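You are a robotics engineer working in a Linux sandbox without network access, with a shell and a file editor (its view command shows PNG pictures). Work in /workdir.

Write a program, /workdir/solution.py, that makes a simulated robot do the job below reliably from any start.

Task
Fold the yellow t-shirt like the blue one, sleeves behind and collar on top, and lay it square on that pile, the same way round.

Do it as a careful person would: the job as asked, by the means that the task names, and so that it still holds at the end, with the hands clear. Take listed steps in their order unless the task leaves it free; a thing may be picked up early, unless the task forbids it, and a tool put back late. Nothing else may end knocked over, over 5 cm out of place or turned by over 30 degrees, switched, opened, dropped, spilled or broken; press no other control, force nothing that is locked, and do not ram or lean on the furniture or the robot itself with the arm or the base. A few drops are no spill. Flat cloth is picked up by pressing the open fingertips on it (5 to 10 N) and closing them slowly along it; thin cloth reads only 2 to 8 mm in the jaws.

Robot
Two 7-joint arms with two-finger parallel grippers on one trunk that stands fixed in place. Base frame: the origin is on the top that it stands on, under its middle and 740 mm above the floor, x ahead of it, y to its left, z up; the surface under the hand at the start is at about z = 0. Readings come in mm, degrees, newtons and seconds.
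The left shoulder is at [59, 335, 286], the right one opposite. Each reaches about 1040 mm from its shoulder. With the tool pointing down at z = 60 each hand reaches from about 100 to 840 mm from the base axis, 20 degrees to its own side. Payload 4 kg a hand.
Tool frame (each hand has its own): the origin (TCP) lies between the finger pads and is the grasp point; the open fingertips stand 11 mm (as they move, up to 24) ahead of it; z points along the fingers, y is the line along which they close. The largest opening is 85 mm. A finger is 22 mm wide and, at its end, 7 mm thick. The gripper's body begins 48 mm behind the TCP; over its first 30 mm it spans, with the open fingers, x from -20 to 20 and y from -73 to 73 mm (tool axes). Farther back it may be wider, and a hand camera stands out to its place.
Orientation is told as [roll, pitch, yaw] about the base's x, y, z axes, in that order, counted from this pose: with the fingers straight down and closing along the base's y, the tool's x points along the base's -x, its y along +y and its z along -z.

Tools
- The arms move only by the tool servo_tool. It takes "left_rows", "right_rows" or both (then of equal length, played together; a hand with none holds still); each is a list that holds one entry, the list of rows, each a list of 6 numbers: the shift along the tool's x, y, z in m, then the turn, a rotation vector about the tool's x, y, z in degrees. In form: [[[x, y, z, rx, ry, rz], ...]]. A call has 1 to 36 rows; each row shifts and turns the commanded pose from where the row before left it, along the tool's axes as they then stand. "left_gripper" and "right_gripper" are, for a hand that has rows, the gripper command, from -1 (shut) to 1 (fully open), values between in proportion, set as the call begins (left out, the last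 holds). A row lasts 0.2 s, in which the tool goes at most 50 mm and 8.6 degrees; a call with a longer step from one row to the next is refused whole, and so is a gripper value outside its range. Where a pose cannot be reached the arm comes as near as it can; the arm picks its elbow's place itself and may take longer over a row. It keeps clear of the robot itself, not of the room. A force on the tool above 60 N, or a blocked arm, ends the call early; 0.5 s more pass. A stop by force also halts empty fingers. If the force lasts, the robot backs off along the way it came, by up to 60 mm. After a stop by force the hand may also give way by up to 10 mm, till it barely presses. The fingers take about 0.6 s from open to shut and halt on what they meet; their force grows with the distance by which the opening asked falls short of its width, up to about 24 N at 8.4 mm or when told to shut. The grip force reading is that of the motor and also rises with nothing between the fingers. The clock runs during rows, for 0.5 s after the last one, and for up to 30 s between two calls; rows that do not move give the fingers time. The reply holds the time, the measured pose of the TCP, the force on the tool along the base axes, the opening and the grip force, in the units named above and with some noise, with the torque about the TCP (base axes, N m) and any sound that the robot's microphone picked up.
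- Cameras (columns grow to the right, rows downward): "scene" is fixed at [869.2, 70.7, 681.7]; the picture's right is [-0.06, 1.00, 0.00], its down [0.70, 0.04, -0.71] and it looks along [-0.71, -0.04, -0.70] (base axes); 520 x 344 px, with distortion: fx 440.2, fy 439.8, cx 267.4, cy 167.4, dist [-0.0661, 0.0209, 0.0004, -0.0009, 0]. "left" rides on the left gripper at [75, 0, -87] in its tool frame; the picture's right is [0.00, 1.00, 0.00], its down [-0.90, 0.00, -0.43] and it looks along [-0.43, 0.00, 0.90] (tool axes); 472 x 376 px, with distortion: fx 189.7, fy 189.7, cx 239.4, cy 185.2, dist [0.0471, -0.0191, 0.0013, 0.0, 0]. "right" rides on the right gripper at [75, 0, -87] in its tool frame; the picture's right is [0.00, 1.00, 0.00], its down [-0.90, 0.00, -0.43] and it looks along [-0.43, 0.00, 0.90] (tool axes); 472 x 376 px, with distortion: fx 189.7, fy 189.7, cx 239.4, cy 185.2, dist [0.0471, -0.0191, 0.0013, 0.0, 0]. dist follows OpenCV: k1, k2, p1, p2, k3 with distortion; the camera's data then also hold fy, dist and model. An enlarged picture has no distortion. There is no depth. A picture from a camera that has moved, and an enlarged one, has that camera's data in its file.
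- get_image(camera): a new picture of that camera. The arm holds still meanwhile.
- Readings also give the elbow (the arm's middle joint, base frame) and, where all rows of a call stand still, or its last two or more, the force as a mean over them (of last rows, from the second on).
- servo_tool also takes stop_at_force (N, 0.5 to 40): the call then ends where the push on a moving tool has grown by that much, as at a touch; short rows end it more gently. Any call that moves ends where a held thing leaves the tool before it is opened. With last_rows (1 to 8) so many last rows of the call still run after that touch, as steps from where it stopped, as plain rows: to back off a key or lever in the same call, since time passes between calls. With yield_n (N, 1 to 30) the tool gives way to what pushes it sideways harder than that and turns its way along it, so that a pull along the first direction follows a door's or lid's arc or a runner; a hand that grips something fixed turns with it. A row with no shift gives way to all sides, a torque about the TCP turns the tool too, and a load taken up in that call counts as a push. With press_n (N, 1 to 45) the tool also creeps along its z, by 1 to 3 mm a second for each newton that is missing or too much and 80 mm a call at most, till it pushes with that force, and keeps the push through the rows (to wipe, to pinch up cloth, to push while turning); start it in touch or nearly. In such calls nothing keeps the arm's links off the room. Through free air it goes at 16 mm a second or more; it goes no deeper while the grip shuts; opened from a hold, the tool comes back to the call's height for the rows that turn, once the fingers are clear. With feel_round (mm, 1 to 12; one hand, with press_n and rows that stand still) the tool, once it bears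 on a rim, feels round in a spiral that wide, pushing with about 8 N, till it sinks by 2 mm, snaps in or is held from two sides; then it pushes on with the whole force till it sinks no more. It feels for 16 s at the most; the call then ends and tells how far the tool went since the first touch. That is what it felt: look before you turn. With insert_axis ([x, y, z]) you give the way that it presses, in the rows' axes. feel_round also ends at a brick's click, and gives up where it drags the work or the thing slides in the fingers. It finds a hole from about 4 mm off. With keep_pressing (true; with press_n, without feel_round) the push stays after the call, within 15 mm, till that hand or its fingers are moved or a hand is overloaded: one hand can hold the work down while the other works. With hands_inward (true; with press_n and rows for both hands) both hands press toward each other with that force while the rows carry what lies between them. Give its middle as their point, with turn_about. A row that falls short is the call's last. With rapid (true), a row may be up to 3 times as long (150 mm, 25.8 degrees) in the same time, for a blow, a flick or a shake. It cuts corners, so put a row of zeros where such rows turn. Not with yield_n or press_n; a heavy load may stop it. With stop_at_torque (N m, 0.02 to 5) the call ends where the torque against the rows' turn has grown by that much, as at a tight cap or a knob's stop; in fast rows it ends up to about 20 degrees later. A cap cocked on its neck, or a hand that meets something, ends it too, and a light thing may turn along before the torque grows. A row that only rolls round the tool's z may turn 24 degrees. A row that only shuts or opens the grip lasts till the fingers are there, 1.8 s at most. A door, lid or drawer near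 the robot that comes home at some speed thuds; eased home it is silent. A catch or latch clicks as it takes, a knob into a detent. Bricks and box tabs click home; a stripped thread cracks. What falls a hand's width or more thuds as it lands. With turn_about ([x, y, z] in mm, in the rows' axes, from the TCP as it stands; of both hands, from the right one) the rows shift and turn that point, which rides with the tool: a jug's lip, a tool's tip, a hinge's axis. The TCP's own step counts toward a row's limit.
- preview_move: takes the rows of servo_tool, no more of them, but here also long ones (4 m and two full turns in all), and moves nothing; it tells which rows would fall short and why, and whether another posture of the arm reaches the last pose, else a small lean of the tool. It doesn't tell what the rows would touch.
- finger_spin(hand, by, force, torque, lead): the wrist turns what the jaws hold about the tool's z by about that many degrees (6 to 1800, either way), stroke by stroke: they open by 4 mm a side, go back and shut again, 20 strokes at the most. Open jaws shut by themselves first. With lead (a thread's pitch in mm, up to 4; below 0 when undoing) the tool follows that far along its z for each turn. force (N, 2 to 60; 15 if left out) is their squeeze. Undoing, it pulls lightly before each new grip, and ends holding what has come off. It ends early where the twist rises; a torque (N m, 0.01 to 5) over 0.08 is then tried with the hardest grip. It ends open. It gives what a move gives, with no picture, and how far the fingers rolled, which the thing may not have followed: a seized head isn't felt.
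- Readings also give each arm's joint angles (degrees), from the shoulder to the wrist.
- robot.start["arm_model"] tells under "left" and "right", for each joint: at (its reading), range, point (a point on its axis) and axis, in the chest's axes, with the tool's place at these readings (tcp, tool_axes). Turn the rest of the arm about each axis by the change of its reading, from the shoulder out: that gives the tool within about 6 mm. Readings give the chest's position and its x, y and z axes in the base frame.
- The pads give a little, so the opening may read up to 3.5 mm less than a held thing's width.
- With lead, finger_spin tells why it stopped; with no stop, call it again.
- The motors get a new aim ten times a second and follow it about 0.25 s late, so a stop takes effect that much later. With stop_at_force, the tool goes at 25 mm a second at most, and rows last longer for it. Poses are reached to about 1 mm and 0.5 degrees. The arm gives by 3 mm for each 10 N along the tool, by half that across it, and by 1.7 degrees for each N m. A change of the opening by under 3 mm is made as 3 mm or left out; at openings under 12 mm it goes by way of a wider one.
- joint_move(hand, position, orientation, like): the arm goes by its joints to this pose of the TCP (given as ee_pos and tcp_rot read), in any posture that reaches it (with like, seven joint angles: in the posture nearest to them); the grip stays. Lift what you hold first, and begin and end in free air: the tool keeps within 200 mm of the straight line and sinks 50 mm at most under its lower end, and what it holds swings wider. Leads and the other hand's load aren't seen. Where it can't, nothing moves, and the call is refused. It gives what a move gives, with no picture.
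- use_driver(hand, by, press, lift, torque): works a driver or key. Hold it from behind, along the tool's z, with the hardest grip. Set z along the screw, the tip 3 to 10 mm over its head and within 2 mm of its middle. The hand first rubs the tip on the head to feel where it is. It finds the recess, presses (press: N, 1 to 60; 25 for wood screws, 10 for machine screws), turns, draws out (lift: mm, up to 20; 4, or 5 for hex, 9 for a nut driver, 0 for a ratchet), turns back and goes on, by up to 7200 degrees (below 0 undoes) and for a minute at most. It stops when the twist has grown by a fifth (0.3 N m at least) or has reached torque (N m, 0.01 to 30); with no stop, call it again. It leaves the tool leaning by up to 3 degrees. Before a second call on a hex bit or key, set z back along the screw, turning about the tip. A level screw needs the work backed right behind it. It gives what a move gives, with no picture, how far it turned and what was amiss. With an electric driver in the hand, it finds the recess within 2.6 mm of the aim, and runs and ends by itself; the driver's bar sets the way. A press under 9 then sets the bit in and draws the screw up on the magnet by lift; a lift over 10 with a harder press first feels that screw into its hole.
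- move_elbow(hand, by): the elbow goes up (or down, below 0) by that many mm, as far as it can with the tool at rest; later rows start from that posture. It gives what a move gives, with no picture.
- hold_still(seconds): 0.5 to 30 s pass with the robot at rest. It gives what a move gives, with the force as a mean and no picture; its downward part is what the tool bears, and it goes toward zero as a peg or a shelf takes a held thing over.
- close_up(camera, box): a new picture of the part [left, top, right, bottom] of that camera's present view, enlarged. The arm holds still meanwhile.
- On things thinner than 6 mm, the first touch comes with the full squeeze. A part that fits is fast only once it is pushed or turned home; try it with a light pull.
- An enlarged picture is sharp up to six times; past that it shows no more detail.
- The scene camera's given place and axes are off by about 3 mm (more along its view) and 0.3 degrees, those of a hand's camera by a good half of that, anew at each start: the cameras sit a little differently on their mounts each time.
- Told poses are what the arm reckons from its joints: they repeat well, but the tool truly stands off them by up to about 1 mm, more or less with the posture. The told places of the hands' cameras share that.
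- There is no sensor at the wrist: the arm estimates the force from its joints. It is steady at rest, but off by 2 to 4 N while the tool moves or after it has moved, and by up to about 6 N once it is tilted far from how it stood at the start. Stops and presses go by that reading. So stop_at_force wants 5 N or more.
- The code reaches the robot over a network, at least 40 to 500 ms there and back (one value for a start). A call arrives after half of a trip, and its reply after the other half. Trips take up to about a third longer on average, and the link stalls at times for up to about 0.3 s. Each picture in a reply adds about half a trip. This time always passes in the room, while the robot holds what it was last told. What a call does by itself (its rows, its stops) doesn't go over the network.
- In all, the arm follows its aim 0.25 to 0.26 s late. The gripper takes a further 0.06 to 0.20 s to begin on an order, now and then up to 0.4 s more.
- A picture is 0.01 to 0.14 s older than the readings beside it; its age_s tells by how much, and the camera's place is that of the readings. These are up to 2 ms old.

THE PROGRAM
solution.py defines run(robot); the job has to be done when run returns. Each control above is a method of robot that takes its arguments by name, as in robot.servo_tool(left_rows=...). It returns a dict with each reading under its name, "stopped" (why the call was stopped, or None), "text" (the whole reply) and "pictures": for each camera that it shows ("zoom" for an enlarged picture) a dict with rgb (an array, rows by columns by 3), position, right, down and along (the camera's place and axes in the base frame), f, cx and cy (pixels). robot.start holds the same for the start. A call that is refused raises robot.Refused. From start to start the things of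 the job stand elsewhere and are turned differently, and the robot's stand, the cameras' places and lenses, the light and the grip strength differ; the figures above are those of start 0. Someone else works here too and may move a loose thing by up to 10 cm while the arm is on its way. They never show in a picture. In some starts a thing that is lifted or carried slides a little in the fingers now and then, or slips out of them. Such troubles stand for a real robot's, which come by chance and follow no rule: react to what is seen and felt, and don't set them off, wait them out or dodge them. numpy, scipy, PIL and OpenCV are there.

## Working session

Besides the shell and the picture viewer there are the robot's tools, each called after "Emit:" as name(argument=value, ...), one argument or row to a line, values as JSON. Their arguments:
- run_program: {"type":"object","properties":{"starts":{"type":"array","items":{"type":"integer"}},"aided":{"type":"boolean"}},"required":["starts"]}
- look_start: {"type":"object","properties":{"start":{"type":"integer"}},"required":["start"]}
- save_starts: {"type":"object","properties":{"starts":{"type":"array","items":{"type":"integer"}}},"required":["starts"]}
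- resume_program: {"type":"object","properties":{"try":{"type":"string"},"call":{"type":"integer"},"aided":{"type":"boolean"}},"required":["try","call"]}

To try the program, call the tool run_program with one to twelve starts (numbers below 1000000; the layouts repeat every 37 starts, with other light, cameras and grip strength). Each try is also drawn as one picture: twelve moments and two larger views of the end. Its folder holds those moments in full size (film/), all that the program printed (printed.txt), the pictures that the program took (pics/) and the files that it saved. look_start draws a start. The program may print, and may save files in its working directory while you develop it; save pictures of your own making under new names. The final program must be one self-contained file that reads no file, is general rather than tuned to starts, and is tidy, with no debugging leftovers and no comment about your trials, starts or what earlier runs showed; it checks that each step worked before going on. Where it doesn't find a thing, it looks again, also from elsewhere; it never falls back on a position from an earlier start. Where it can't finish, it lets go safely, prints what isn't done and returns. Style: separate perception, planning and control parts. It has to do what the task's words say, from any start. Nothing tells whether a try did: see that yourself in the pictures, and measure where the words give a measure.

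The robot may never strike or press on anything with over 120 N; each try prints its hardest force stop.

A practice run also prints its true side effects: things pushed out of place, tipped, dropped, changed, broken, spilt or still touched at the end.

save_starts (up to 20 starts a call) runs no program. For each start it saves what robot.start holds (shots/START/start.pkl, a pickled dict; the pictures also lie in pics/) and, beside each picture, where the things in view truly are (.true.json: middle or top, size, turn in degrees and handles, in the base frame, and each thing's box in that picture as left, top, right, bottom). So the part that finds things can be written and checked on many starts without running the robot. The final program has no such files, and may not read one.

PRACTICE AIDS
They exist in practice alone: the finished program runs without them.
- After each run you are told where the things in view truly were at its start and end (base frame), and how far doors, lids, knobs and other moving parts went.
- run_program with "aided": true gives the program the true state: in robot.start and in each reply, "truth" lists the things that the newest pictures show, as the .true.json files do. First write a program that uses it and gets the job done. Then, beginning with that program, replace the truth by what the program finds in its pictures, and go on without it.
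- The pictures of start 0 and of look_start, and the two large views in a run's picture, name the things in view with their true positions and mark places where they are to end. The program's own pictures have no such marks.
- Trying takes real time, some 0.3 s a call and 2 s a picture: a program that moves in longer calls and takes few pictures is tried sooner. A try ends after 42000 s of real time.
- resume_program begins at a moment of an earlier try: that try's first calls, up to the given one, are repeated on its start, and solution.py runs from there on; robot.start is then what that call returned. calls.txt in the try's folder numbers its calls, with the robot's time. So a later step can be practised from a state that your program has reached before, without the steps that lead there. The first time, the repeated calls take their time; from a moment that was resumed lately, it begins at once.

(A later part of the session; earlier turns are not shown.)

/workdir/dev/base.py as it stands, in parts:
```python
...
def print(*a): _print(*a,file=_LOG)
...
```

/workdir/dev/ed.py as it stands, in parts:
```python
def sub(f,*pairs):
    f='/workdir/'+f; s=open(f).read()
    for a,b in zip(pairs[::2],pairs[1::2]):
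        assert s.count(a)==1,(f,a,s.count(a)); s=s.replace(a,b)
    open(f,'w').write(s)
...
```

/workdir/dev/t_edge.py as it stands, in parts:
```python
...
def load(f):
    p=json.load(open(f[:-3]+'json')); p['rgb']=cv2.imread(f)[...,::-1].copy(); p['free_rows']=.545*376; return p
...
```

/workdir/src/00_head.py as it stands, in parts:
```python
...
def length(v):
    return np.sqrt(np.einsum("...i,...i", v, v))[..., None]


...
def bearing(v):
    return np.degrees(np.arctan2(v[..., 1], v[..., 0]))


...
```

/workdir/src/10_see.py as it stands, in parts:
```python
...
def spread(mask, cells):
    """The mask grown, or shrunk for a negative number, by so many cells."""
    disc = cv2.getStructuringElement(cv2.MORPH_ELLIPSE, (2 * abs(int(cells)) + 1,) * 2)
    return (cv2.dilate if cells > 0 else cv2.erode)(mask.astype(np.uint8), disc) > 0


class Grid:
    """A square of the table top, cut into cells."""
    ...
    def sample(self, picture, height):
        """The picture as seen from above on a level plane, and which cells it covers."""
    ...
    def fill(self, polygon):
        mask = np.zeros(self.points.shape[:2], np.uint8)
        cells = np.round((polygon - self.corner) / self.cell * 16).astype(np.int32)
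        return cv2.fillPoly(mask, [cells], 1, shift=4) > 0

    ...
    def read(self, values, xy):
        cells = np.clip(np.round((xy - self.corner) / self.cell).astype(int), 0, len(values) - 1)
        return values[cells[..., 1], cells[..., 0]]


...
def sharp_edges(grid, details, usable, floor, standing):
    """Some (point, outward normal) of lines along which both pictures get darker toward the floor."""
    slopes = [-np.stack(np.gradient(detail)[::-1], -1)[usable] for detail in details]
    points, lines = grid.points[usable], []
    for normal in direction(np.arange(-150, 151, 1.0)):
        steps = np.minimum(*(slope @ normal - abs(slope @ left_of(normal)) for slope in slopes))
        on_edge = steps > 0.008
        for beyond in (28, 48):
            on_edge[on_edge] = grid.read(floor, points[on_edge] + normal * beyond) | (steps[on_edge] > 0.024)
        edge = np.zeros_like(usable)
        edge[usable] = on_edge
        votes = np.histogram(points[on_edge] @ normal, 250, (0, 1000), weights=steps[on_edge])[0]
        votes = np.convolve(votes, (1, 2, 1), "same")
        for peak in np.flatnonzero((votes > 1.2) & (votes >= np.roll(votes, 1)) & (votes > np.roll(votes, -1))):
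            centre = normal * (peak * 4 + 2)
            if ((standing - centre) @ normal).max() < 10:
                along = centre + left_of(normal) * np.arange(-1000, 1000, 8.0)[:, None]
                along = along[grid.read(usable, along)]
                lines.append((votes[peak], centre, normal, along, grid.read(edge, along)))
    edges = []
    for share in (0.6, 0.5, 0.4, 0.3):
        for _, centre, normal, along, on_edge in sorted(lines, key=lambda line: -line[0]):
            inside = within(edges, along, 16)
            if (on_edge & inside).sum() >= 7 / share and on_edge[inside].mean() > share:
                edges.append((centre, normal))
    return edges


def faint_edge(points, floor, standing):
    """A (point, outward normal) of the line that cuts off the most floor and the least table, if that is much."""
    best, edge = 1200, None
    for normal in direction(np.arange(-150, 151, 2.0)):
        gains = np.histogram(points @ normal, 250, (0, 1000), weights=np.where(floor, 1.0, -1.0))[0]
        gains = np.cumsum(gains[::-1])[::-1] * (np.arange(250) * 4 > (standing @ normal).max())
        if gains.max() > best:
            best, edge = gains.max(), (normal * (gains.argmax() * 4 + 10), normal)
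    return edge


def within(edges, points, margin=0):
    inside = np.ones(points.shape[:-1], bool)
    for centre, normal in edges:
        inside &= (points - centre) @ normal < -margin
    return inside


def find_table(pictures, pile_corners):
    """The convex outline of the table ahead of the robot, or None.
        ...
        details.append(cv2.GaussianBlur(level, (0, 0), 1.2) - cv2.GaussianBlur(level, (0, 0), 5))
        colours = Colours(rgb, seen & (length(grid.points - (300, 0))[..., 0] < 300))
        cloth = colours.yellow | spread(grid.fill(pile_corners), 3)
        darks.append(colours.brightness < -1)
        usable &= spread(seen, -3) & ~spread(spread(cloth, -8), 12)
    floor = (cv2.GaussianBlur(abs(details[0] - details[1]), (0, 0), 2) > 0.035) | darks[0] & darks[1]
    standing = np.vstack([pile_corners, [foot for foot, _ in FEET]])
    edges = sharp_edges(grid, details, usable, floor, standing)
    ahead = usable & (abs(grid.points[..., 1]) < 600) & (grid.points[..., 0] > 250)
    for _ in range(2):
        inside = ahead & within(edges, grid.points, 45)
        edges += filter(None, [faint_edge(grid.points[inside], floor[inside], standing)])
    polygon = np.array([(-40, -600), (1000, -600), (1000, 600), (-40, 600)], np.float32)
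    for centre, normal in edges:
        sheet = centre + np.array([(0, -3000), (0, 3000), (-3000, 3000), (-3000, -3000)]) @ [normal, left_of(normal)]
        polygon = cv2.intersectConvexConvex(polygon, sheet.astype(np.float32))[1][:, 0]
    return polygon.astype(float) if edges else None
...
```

```bash
cd /workdir && cat dev/t_tab.py dev/t_edge.py dev/ends.py dev/ed.py dev/mk.sh; ls dev tmp | head -150
```

```text
"""t_tab.py RUNS: table outline against the layout's reference; worst ones drawn"""
import sys,re,glob,json,pickle,os
exec(open('src/00_head.py').read()+open('src/10_see.py').read())
key=lambda f:int(f.split('/')[-1].split('_')[0]); P=pickle.load(open('tmp/piles.pkl','rb')); LL=pickle.load(open('tmp/layouts.pkl','rb'))
def load(f):
    p=json.load(open(f[:-3]+'json')); p['rgb']=cv2.imread(f)[...,::-1].copy(); p['free_rows']=.545*376; return p
g=Grid((350,0),650,4.0); near=(length(g.points-(60,0))[...,0]<720)&(g.points[...,0]>60)&(abs(g.points[...,1])<590); R=[]
for d in sorted(sum((glob.glob('runs/%s_start*'%a) for a in sys.argv[1:]),[])):
    n=int(re.search(r'start(\d+)',d)[1]); x,y,yaw=P[n%37]; fs=[f for f in sorted(glob.glob(d+'/pics/*left.png')+glob.glob(d+'/pics/*right.png'),key=key) if key(f)>0][:2]
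    if len(fs)<2: continue
    sv=[load(f) for f in fs]
    if min(p['position'][2] for p in sv)<600: continue
    t=find_table(sv,Frame(np.array([x,y]),yaw-90).world(PILE_CORNERS)); ref=LL.setdefault(n%37,{'table':t})['table']
    a=g.fill(t) if t is not None else near&False; b=g.fill(ref); lost,extra=[(m&near).sum()*16/1e3 for m in (spread(b,-4)&~a,a&~spread(b,4))]; R.append((max(lost,extra),n,lost,extra,t,ref,sv))
R.sort(key=lambda e:-e[0]); print(len(R),[(r[1],r[1]%37,round(r[2]),round(r[3])) for r in R if r[0]>1.5]); T=[]
for r in R[:4]:
    ims=[]
    for p in r[6]:
        rgb,seen=g.sample(p,0); im=np.ascontiguousarray((np.clip(rgb*(250/np.percentile(rgb[seen],98)),0,255)*seen[...,None]).astype('u1')[...,::-1])
        for poly,c in ((r[5],(0,255,0)),(r[4],(0,0,255))):
            if poly is not None: cv2.polylines(im,[np.round((poly-g.corner)/4).astype(int)],True,c,1)
        im=np.ascontiguousarray(im[::-1,60:]); cv2.putText(im,str(r[1]),(2,12),0,.45,(255,255,255)); ims.append(im)
    T.append(np.vstack(ims))
cv2.imwrite('tmp/a.png',np.hstack(T))
"""features of every edge that find_table accepts"""
import sys,re,glob,json,pickle,os
S=open('src/00_head.py').read()+open('src/10_see.py').read()
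exec(S.replace("    polygon = np.array([(-40, -600)","    global DBG; DBG=dict(locals())\n    polygon = np.array([(-40, -600)").replace("    ahead = usable &","    nsharp=len(edges)\n    ahead = usable &"))
key=lambda f:int(f.split('/')[-1].split('_')[0]); P=pickle.load(open('tmp/piles.pkl','rb'))
def load(f):
    p=json.load(open(f[:-3]+'json')); p['rgb']=cv2.imread(f)[...,::-1].copy(); p['free_rows']=.545*376; return p
if not os.path.exists('tmp/surveys.pkl'):
    D={}
    for d in sorted(sum((glob.glob('runs/%s_start*'%a) for a in ('02[2-9]','03?','04?')),[])):
        n=int(re.search(r'start(\d+)',d)[1]); x,y,yaw=P[n%37]; sv=[load(f) for f in [f for f in sorted(glob.glob(d+'/pics/*left.png')+glob.glob(d+'/pics/*right.png'),key=key) if key(f)>0][:2]]
        if len(sv)==2 and min(p['position'][2] for p in sv)>600: D[n]=(sv,Frame(np.array([x,y]),yaw-90).world(PILE_CORNERS))
    pickle.dump(D,open('tmp/surveys.pkl','wb'))
R=[]
for n,(sv,pc) in pickle.load(open('tmp/surveys.pkl','rb')).items():
    find_table(sv,pc); d=DBG; g=d['grid']; a,b=d['details']
    for i,(c,nm) in enumerate(d['edges']):
        others=[e for j,e in enumerate(d['edges']) if j!=i and e[1]@nm<0.97]; dist=(g.points-c)@nm
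        band=d['usable']&(dist>18)&(dist<60)&within(others,g.points,16)
        corr=(a[band]@b[band])/np.sqrt((a[band]@a[band])*(b[band]@b[band])+1e-9)
        R.append((n%37,n,i>=d['nsharp'],bearing(nm),c@nm,band.sum(),corr,d['floor'][band].mean() if band.any() else 0))
R=np.array(R); pickle.dump(R,open('tmp/edges.pkl','wb'))
print(len(R),'corr hist',np.histogram(R[:,6],np.arange(-.4,1.01,.1))[0])
for r in R[R[:,6]>.25][np.argsort(R[R[:,6]>.25,6])]: print('L%d %d f%d %d/%d n%d c%.2f fl%.2f'%tuple(r),end=' | ')
"""ends.py RUN: last enlarged picture of each try, seen from above in the true frame of the pile (green; red = +25 mm)"""
import sys,re,glob,json,pickle,os
exec(open('src/00_head.py').read()+open('src/10_see.py').read())
if not os.path.exists('tmp/piles.pkl'):
    P={}
    for f in sorted(glob.glob('runs/*/log.txt')):
        m=re.search(r'pic \w+ .* \(\[(\S+), (\S+), \S+\], (\S+)\)',open(f).read())
        if m and 'start' in f:
            try: P.setdefault(int(re.search(r'start(\d+)',f)[1])%37,tuple(map(float,m.groups())))
            except: pass
    pickle.dump(P,open('tmp/piles.pkl','wb'))
P=pickle.load(open('tmp/piles.pkl','rb'))
def load(f):
    p=json.load(open(f[:-3]+'json')); p['rgb']=cv2.imread(f)[...,::-1].copy(); return p
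if __name__=='__main__':
  T=[]
  for d in sorted(sum((glob.glob('runs/%s_start*'%a) for a in sys.argv[1:]),[])):
    n=int(re.search(r'start(\d+)',d)[1]); x,y,yaw=P[n%37]; pile=Frame(np.array([x,y]),yaw-90)
    p=load(sorted(glob.glob(d+'/pics/*zoom.png'),key=lambda f:int(f.split('/')[-1].split('_')[0]))[-1])
    s=see_shirt(p,pile.origin,190,57); f,size,flaw=see_folded(s.outline,pile); uv=pile.local(s.outline)
    out=(abs(f.local(s.outline))-size/2).max(); edges=np.r_[uv.min(0)+PILE_SIZE/2,uv.max(0)-PILE_SIZE/2]
    w=(length(f.moved(0,-size[1]/2).local(s.wrinkles)/(75,68))>1).sum()
    print(n,'L%d'%(n%37),'size',size.round(),'edges',edges.round(),'turn %.0f out %.0f wrinkles %d'%(nearest_turn(f.angle-pile.angle,0),out,w))
    g=Grid((0,0),1,1); uu,vv=np.meshgrid(np.arange(-140,140,1.15),np.arange(-155,155,1.15)); g.points=pile.world(np.stack([-uu,vv],-1)); rgb,_=g.sample(p,57)
    im=np.ascontiguousarray(np.clip(rgb*220/np.percentile(rgb,98),0,255).astype('u1')[...,::-1])
    for m,c in ((0,(0,200,0)),(25,(0,0,255))): cv2.rectangle(im,*[tuple(np.round((k*(PILE_SIZE/2+m)+(140,155))/1.15).astype(int).tolist()) for k in(-1,1)],c,1)
    cv2.putText(im,str(n),(2,12),0,.45,(255,255,255)); T.append(im)
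  while len(T)%6: T.append(T[0]*0)
  cv2.imwrite('tmp/a.png',np.vstack([np.hstack(T[i:i+6]) for i in range(0,len(T),6)]))
def sub(f,*pairs):
    f='/workdir/'+f; s=open(f).read()
    for a,b in zip(pairs[::2],pairs[1::2]):
        assert s.count(a)==1,(f,a,s.count(a)); s=s.replace(a,b)
    open(f,'w').write(s)
def between(f,a,b,new):
    f='/workdir/'+f; s=open(f).read(); i=s.index(a); j=s.index(b,i) if b else len(s); open(f,'w').write(s[:i]+new+s[j:])
#!/bin/bash
# mk.sh [extra files...]: dev build
cd /workdir; cat src/*.py "$@" dev/tail.py > solution.py
dev:
base.py
carries.py
corners.py
creases.py
ctx.py
e1.py
e2.py
e3.py
e4.py
e5.py
ed.py
ends.py
f1.py
fake.py
fin.py
folds.py
g1.py
g2.py
hems.py
k1.py
kin.py
l340.py
l400.py
l650.py
last.sh
lays.py
lays2.py
lg.sh
lg2.sh
lint.py
looks.py
mk.sh
mklay.py
mkres.py
mont.py
outs.py
pat.py
pinches.py
probe.py
redo.py
res.py
s1.py
shakes.py
sum.py
sv.py
t35.py
t_35b.py
t_c19.py
t_edge.py
t_fit.py
t_hover.py
t_icp.py
t_land.py
t_look.py
t_pairs.py
t_plan.py
t_print.py
t_replay.py
t_see.py
t_side.py
t_smooth.py
t_tab.py
t_table.py
t_table2.py
t_tuck.py
t_x.py
tail.py
views.py
warp.py
why.py
x1.py
x2.py
x3.py
x4.py
x5.py
xm.py
zooms.py

tmp:
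10_old.py
a.png
a.txt
b.png
b.txt
c.png
col.py
dry
e.py
e1.py
e2.py
e3.py
e4.py
edges.pkl
final.py
final_043.py
final_044.py
final_045.py
fitik.py
land.pkl
layouts.pkl
layouts2.pkl
m.jpg
m0.jpg
m1.jpg
m11.jpg
m13.jpg
m15.jpg
m16.jpg
m17.jpg
m18.jpg
m2.jpg
m34.jpg
m4.jpg
m7.jpg
m8.jpg
m9.jpg
p0.txt
p1.txt
p2.txt
piles.pkl
q.py
sc0.png
sc1.png
sc2.png
sc3.png
surveys.pkl
t.py
top0.jpg
top1.jpg
tp1.txt
tp2.txt
v.jpg
```

```bash
cd /workdir && cat > dev/t_edge2.py <<'EOF'
"""floor share beyond the seen part of each accepted sharp edge"""
import sys,pickle
S=open('src/00_head.py').read()+open('src/10_see.py').read()
S=S.replace("                edges.append((centre, normal))\n    return edges","""                edges.append((centre, normal))
                b = (along[on_edge & inside][:, None] + normal * np.arange(18, 61, 4.0)[:, None]).reshape(-1, 2); b = b[grid.read(usable, b)]
                LOG.append((bearing(normal), centre @ normal, share, (on_edge & inside).sum(), len(b), grid.read(floor, b).mean() if len(b) else -1))
    return edges""")
exec(S); R=[]
for n,(sv,pc) in pickle.load(open('tmp/surveys.pkl','rb')).items():
    LOG=[]; find_table(sv,pc); R+=[(n%37,n,*l) for l in LOG]
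R=np.array(R); pickle.dump(R,open('tmp/edges2.pkl','wb')); print(len(R),np.histogram(R[:,7],np.arange(0,1.01,.05))[0])
Q=R[R[:,7]<.45]
for r in Q[np.argsort(Q[:,7])]: print('L%d %d %d/%d s%.1f n%d b%d fl%.2f'%tuple(r),end=' | ')
EOF
OMP_NUM_THREADS=1 timeout 570 python3 dev/t_edge2.py
```

```text
351 [ 29   1   1   0   0   0   0   3   5   5   6  12   6   9  12  15  10  38
  47 146]
L0 2072 88/634 s0.6 n21 b0 fl-1.00 | L9 2303 88/634 s0.6 n21 b0 fl-1.00 | L0 2479 88/634 s0.6 n17 b0 fl-1.00 | L0 2220 87/641 s0.5 n16 b0 fl-1.00 | L20 2499 -88/622 s0.6 n13 b0 fl-1.00 | L9 2488 88/630 s0.6 n23 b0 fl-1.00 | L31 2103 48/614 s0.3 n25 b275 fl0.00 | L0 2072 93/501 s0.4 n25 b275 fl0.00 | L18 2164 93/413 s0.5 n22 b242 fl0.00 | L30 2176 90/478 s0.5 n22 b242 fl0.00 | L17 2200 92/470 s0.5 n21 b231 fl0.00 | L17 2163 95/438 s0.5 n20 b220 fl0.00 | L24 2207 93/465 s0.5 n20 b220 fl0.00 | L21 2130 94/353 s0.4 n26 b286 fl0.00 | L11 2083 90/618 s0.6 n20 b6 fl0.00 | L28 2100 92/522 s0.6 n21 b231 fl0.00 | L7 2301 47/570 s0.3 n24 b264 fl0.00 | L7 2338 47/570 s0.3 n25 b275 fl0.00 | L33 2216 94/505 s0.6 n24 b264 fl0.00 | L31 2214 48/614 s0.3 n27 b297 fl0.00 | L34 2291 92/526 s0.6 n25 b275 fl0.00 | L3 2297 93/509 s0.6 n23 b253 fl0.00 | L3 2223 91/530 s0.5 n21 b231 fl0.00 | L34 2513 93/514 s0.5 n18 b198 fl0.00 | L30 2509 91/474 s0.4 n19 b209 fl0.00 | L33 2512 93/514 s0.6 n26 b286 fl0.00 | L17 2496 93/454 s0.6 n22 b242 fl0.00 | L28 2507 92/522 s0.5 n17 b187 fl0.00 | L8 2487 92/422 s0.6 n25 b275 fl0.00 | L9 2488 93/506 s0.4 n21 b231 fl0.00 | L3 2112 93/509 s0.5 n21 b231 fl0.00 | L34 2106 92/522 s0.6 n23 b253 fl0.00 | L35 2514 49/462 s0.3 n24 b264 fl0.00 | L15 2272 48/566 s0.3 n28 b308 fl0.04 | L5 2077 48/562 s0.3 n27 b297 fl0.04 | L7 2486 48/566 s0.3 n29 b319 fl0.07 | L1 2258 47/570 s0.3 n30 b330 fl0.13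 | L28 2507 0/502 s0.6 n109 b1199 fl0.36 | L11 2231 0/502 s0.6 n110 b1210 fl0.37 | L34 2513 0/502 s0.6 n110 b1210 fl0.39 | L34 2106 0/498 s0.6 n110 b1210 fl0.41 | L14 2271 45/502 s0.6 n87 b957 fl0.41 | L28 2100 0/502 s0.6 n110 b1210 fl0.41 | L34 2291 0/502 s0.6 n115 b1265 fl0.44 | L28 2285 0/502 s0.6 n115 b1265 fl0.44 | 
```

```bash
cd /workdir && cat > dev/t_tab2.py <<'EOF'
"""t_tab2.py STARTS: old (red) and new (green) table outline"""
import sys,pickle
old={}; exec(open('src_bak9/00_head.py').read()+open('src_bak9/10_see.py').read(),globals()); of=find_table; og=dict(globals())
import types
O=types.ModuleType('O'); sys.modules['O']=O; exec(open('src_bak9/00_head.py').read()+open('src_bak9/10_see.py').read(),O.__dict__)
exec(open('src/00_head.py').read()+open('src/10_see.py').read())
D=pickle.load(open('tmp/surveys.pkl','rb')); g=Grid((350,0),750,4.0); T=[]
for n in map(int,sys.argv[1:]):
    sv,pc=D[n]; a,b=O.find_table(sv,pc),find_table(sv,pc); rgb,seen=g.sample(sv[0],0)
    im=np.ascontiguousarray((np.clip(rgb*(250/np.percentile(rgb[seen],98)),0,255)*seen[...,None]).astype('u1')[...,::-1])
    for poly,c in ((a,(0,0,255)),(b,(0,255,0))):
        if poly is not None: cv2.polylines(im,[np.round((poly-g.corner)/4).astype(int)],True,c,1)
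    im=np.ascontiguousarray(im[::-1,80:330]); cv2.putText(im,str(n),(2,12),0,.45,(255,255,255)); T.append(im)
while len(T)%5: T.append(T[0]*0)
cv2.imwrite('tmp/a.png',np.vstack([np.hstack(T[i:i+5]) for i in range(0,len(T),5)]))
EOF
python3 - <<'EOF'
import sys; sys.path.insert(0,'dev')
from ed import *
sub('src/10_see.py','''            inside = within(edges, along, 16)
            if (on_edge & inside).sum() >= 7 / share and on_edge[inside].mean() > share:
                edges.append((centre, normal))
''','''            inside = within(edges, along, 16)
            if (on_edge & inside).sum() >= 7 / share and on_edge[inside].mean() > share:
                # A dark streak in the wood has more of the table beyond it.
                beyond = along[on_edge & inside, None] + normal * np.arange(18, 61, 4.0)[:, None]
                if grid.read(floor & usable, beyond).sum() > grid.read(usable, beyond).sum() / 4:
                    edges.append((centre, normal))
''')
EOF
OMP_NUM_THREADS=1 python3 dev/t_tab2.py 2514 2103 2301 2272 2077 2258 2130 2487 2513 2496
```

```text
(no output)
```

View /workdir/tmp/a.png

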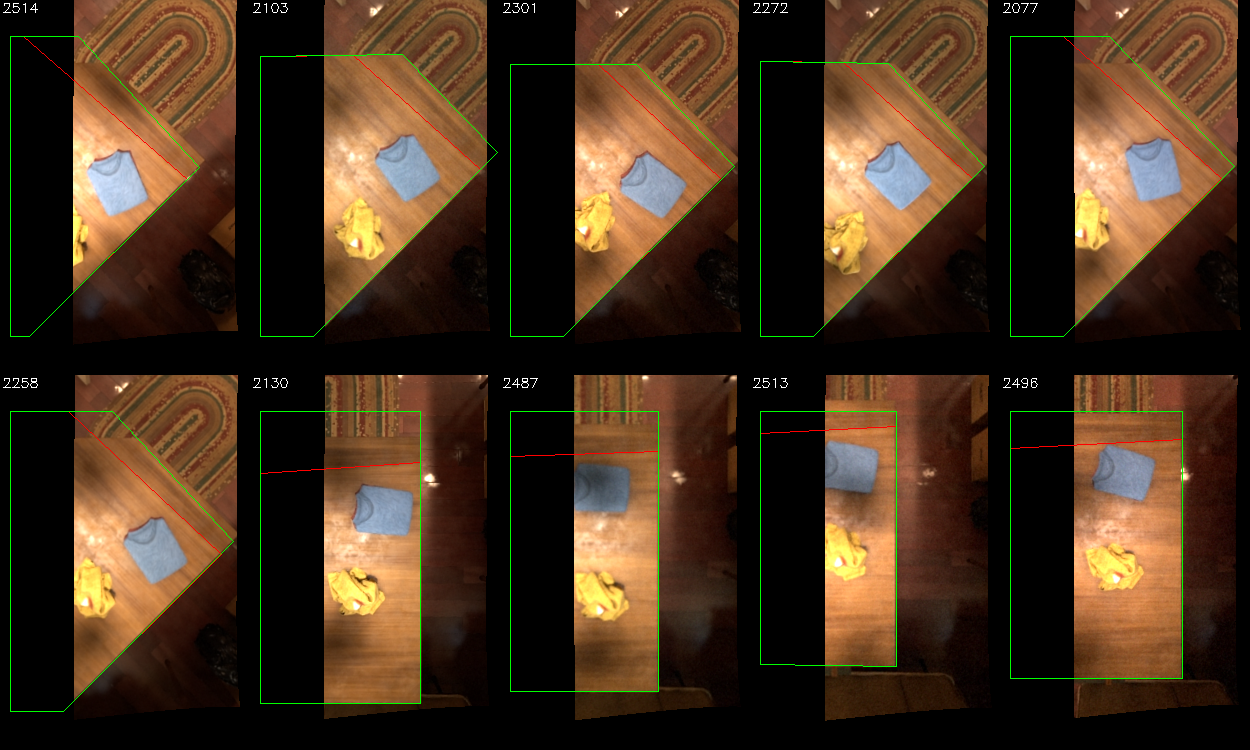

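```bash
cd /workdir && cat > dev/t_tab3.py <<'EOF'
"""t_tab3.py STARTS: floor mask and outline"""
import sys,pickle
S=open('src/00_head.py').read()+open('src/10_see.py').read()
exec(S.replace("    polygon = np.array([(-40, -600)","    global DBG; DBG=dict(locals())\n    polygon = np.array([(-40, -600)"))
D=pickle.load(open('tmp/surveys.pkl','rb')); T=[]
for n in map(int,sys.argv[1:]):
    sv,pc=D[n]; b=find_table(sv,pc); g=DBG['grid']; rgb,seen=g.sample(sv[0],0)
    im=np.ascontiguousarray((np.clip(rgb*(250/np.percentile(rgb[seen],98)),0,255)*seen[...,None]).astype('u1')[...,::-1])
    im[~DBG['usable']]//=3; m=DBG['floor']&DBG['usable']; im[m]=im[m]//2+np.array([120,0,0],'u1')
    cv2.polylines(im,[np.round((b-g.corner)/4).astype(int)],True,(0,255,0),1)
    im=np.ascontiguousarray(im[::-1,110:360]); cv2.putText(im,str(n),(2,12),0,.45,(255,255,255)); T.append(im)
while len(T)%5: T.append(T[0]*0)
cv2.imwrite('tmp/a.png',np.vstack([np.hstack(T[i:i+5]) for i in range(0,len(T),5)]))
EOF
OMP_NUM_THREADS=1 python3 dev/t_tab3.py 2514 2103 2301 2272 2077 2258 2130 2487 2513 2496
```

```text
(no output)
```

View /workdir/tmp/a.png

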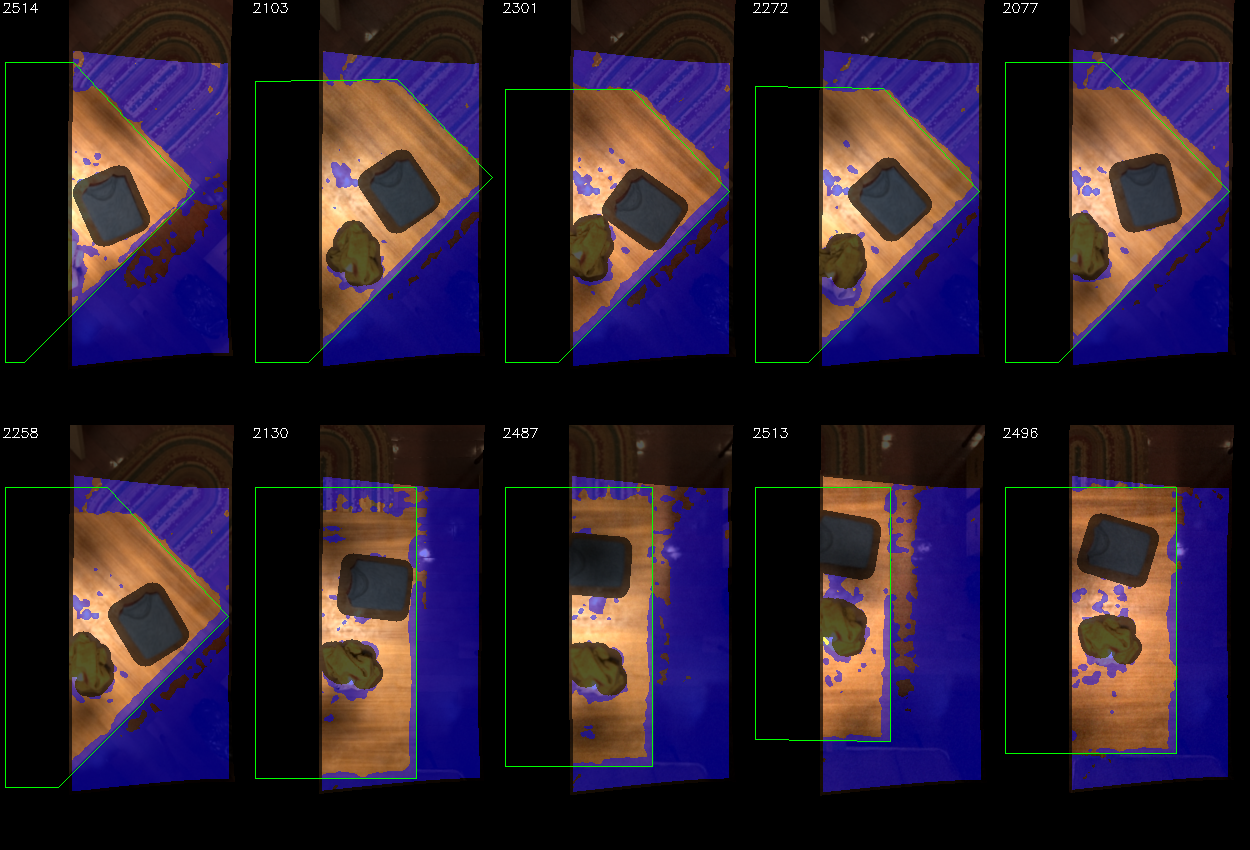

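```bash
cd /workdir && python3 - <<'EOF'
import sys; sys.path.insert(0,'dev')
from ed import *
sub('src/10_see.py','best, edge = 1200, None','best, edge = 450, None',
'ahead = usable & (abs(grid.points[..., 1]) < 600) & (grid.points[..., 0] > 250)','ahead = usable & (abs(grid.points[..., 1]) < 660) & (grid.points[..., 0] > 200)')
EOF
cat > dev/t_tab4.py <<'EOF'
"""all surveys: old and new outline; cached old"""
import sys,pickle,os,types
from multiprocessing import Pool
O=types.ModuleType('O'); sys.modules['O']=O; exec(open('src_bak9/00_head.py').read()+open('src_bak9/10_see.py').read(),O.__dict__)
exec(open('src/00_head.py').read()+open('src/10_see.py').read())
D=pickle.load(open('tmp/surveys.pkl','rb'))
def fo(n): return O.find_table(*D[n])
def fn(n): return find_table(*D[n])
with Pool(2) as p:
    if not os.path.exists('tmp/oldtab.pkl'): pickle.dump(dict(zip(D,p.map(fo,D))),open('tmp/oldtab.pkl','wb'))
    N=dict(zip(D,p.map(fn,D)))
A=pickle.load(open('tmp/oldtab.pkl','rb')); pickle.dump(N,open('tmp/newtab.pkl','wb'))
g=Grid((350,0),650,4.0); near=(length(g.points-(60,0))[...,0]<720)&(g.points[...,0]>60)&(abs(g.points[...,1])<590); R=[]
for n in D:
    a,b=g.fill(A[n]),g.fill(N[n]); R.append((n,n%37,*[round((m&near).sum()*16/1e3) for m in (spread(a,-4)&~b,b&~spread(a,4))]))
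print('lost',[r[:3] for r in sorted(R,key=lambda r:-r[2]) if r[2]>0]); print('gained',[(r[0],r[1],r[3]) for r in sorted(R,key=lambda r:-r[3]) if r[3]>0])
EOF
OMP_NUM_THREADS=1 timeout 570 python3 dev/t_tab4.py
```

```text
lost [(2461, 19, 60), (2302, 8, 51), (2154, 8, 50), (2219, 36, 40), (2312, 18, 40), (2142, 33, 33), (2222, 2, 33), (2190, 7, 32), (2285, 28, 32), (2480, 1, 30), (2115, 6, 29), (2481, 2, 29), (2124, 15, 28), (2484, 5, 27), (2087, 15, 26), (2121, 12, 26), (2232, 12, 26), (2198, 15, 25), (2225, 5, 25), (2128, 19, 20), (2350, 19, 20), (2171, 25, 18), (2202, 19, 18), (2276, 19, 18), (2239, 19, 17), (2505, 26, 17), (2259, 2, 16), (2241, 21, 15), (2497, 18, 15), (2498, 19, 14), (2508, 29, 13), (2258, 1, 12), (2077, 5, 11), (2125, 16, 11), (2486, 7, 10), (2236, 16, 8), (2510, 31, 7), (2271, 14, 2), (2511, 32, 1)]
gained [(2130, 21, 69), (2514, 35, 69), (2164, 18, 60), (2487, 8, 55), (2496, 17, 46), (2214, 31, 44), (2077, 5, 43), (2176, 30, 43), (2486, 7, 43), (2103, 31, 42), (2163, 17, 42), (2258, 1, 42), (2272, 15, 42), (2509, 30, 42), (2200, 17, 41), (2207, 24, 41), (2338, 7, 40), (2301, 7, 39), (2072, 0, 23), (2488, 9, 21), (2112, 3, 20), (2297, 3, 20), (2216, 33, 18), (2512, 33, 18), (2100, 28, 17), (2106, 34, 17), (2507, 28, 17), (2513, 34, 17), (2223, 3, 15), (2291, 34, 15), (2205, 22, 8), (2511, 32, 1)]
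```

```bash
cd /workdir && OMP_NUM_THREADS=1 python3 dev/t_tab3.py 2461 2302 2219 2312 2142 2222 2285 2115 2121 2505
```

```text
(no output)
```

View /workdir/tmp/a.png

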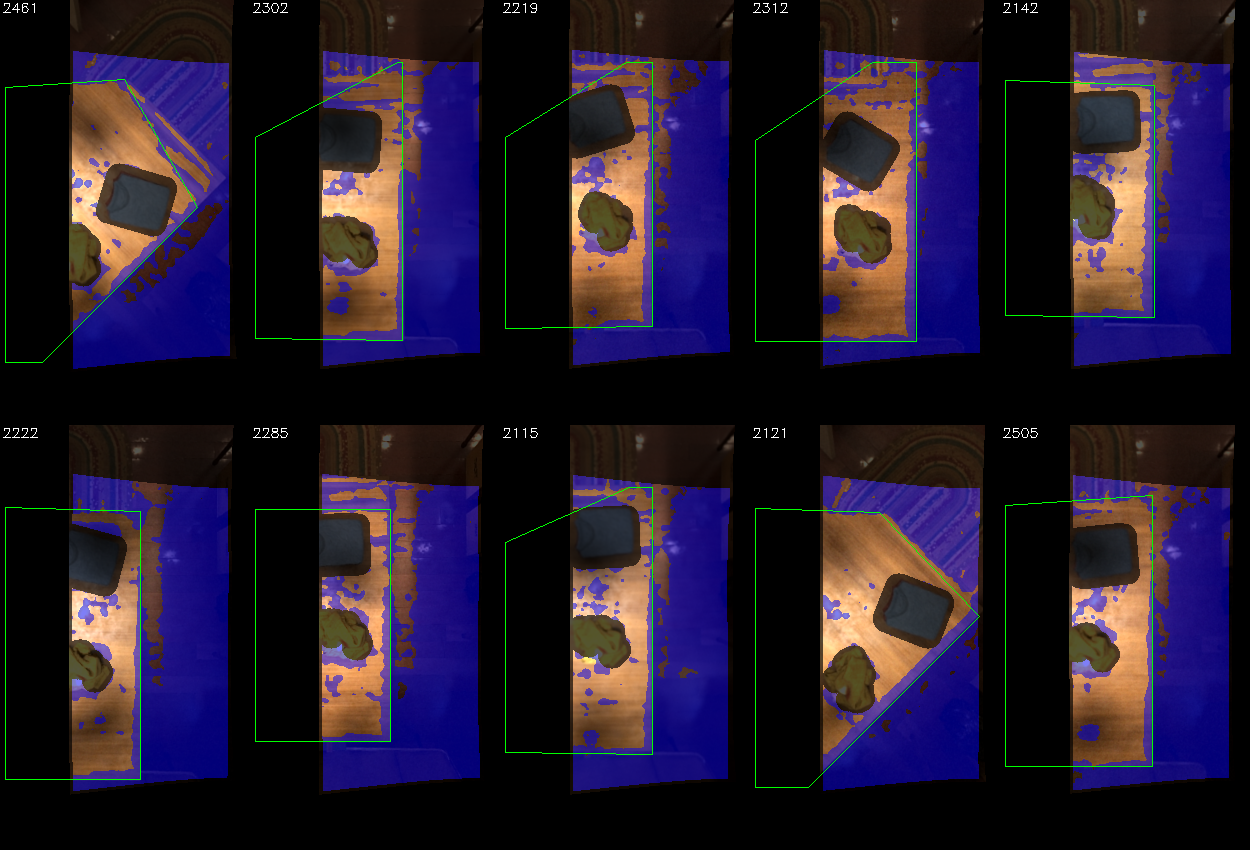

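```bash
cd /workdir && python3 - <<'EOF'
import sys; sys.path.insert(0,'dev')
from ed import *
sub('src/10_see.py','''def faint_edge(points, floor, standing):
    """A (point, outward normal) of the line that cuts off the most floor and the least table, if that is much."""
    best, edge = 450, None
''','''def faint_edge(points, floor, standing, least, loss):
    """A (point, outward normal) of the line that cuts off the most floor and the least table, or None.

    A cell of floor gains one and a cell of table costs the loss; the line has to gain the least.
    """
    best, edge = least, None
''','weights=np.where(floor, 1.0, -1.0))[0]','weights=np.where(floor, 1.0, -loss))[0]',
'''    ahead = usable & (abs(grid.points[..., 1]) < 660) & (grid.points[..., 0] > 200)
    for _ in range(2):
        inside = ahead & within(edges, grid.points, 45)
        edges += filter(None, [faint_edge(grid.points[inside], floor[inside], standing)])
''','''    ahead = usable & (abs(grid.points[..., 1]) < 600) & (grid.points[..., 0] > 250)
    for region, least, loss in ((ahead, 1200, 1), (ahead, 1200, 1), (usable, 400, 6)):
        inside = region & within(edges, grid.points, 45)
        edges += filter(None, [faint_edge(grid.points[inside], floor[inside], standing, least, loss)])
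''')
EOF
OMP_NUM_THREADS=1 timeout 570 python3 dev/t_tab4.py
```

```text
lost [(2480, 1, 27), (2461, 19, 21), (2128, 19, 20), (2087, 15, 19), (2190, 7, 19), (2510, 31, 17), (2222, 2, 15), (2239, 19, 15), (2484, 5, 15), (2505, 26, 13), (2241, 21, 11), (2125, 16, 9), (2236, 16, 6), (2259, 2, 6), (2171, 25, 3), (2481, 2, 3), (2486, 7, 3), (2154, 8, 2), (2271, 14, 2)]
gained [(2130, 21, 84), (2514, 35, 69), (2164, 18, 66), (2487, 8, 63), (2077, 5, 55), (2258, 1, 54), (2496, 17, 46), (2214, 31, 44), (2486, 7, 44), (2176, 30, 43), (2103, 31, 42), (2163, 17, 42), (2272, 15, 42), (2509, 30, 42), (2200, 17, 41), (2207, 24, 41), (2338, 7, 40), (2301, 7, 39), (2072, 0, 23), (2488, 9, 21), (2112, 3, 20), (2297, 3, 20), (2216, 33, 18), (2512, 33, 18), (2100, 28, 17), (2106, 34, 17), (2507, 28, 17), (2513, 34, 17), (2223, 3, 15), (2291, 34, 15)]
```

```bash
cd /workdir && OMP_NUM_THREADS=1 python3 dev/t_tab3.py 2480 2461 2128 2087 2510 2130 2514 2077 2258 2484
```

```text
(no output)
```

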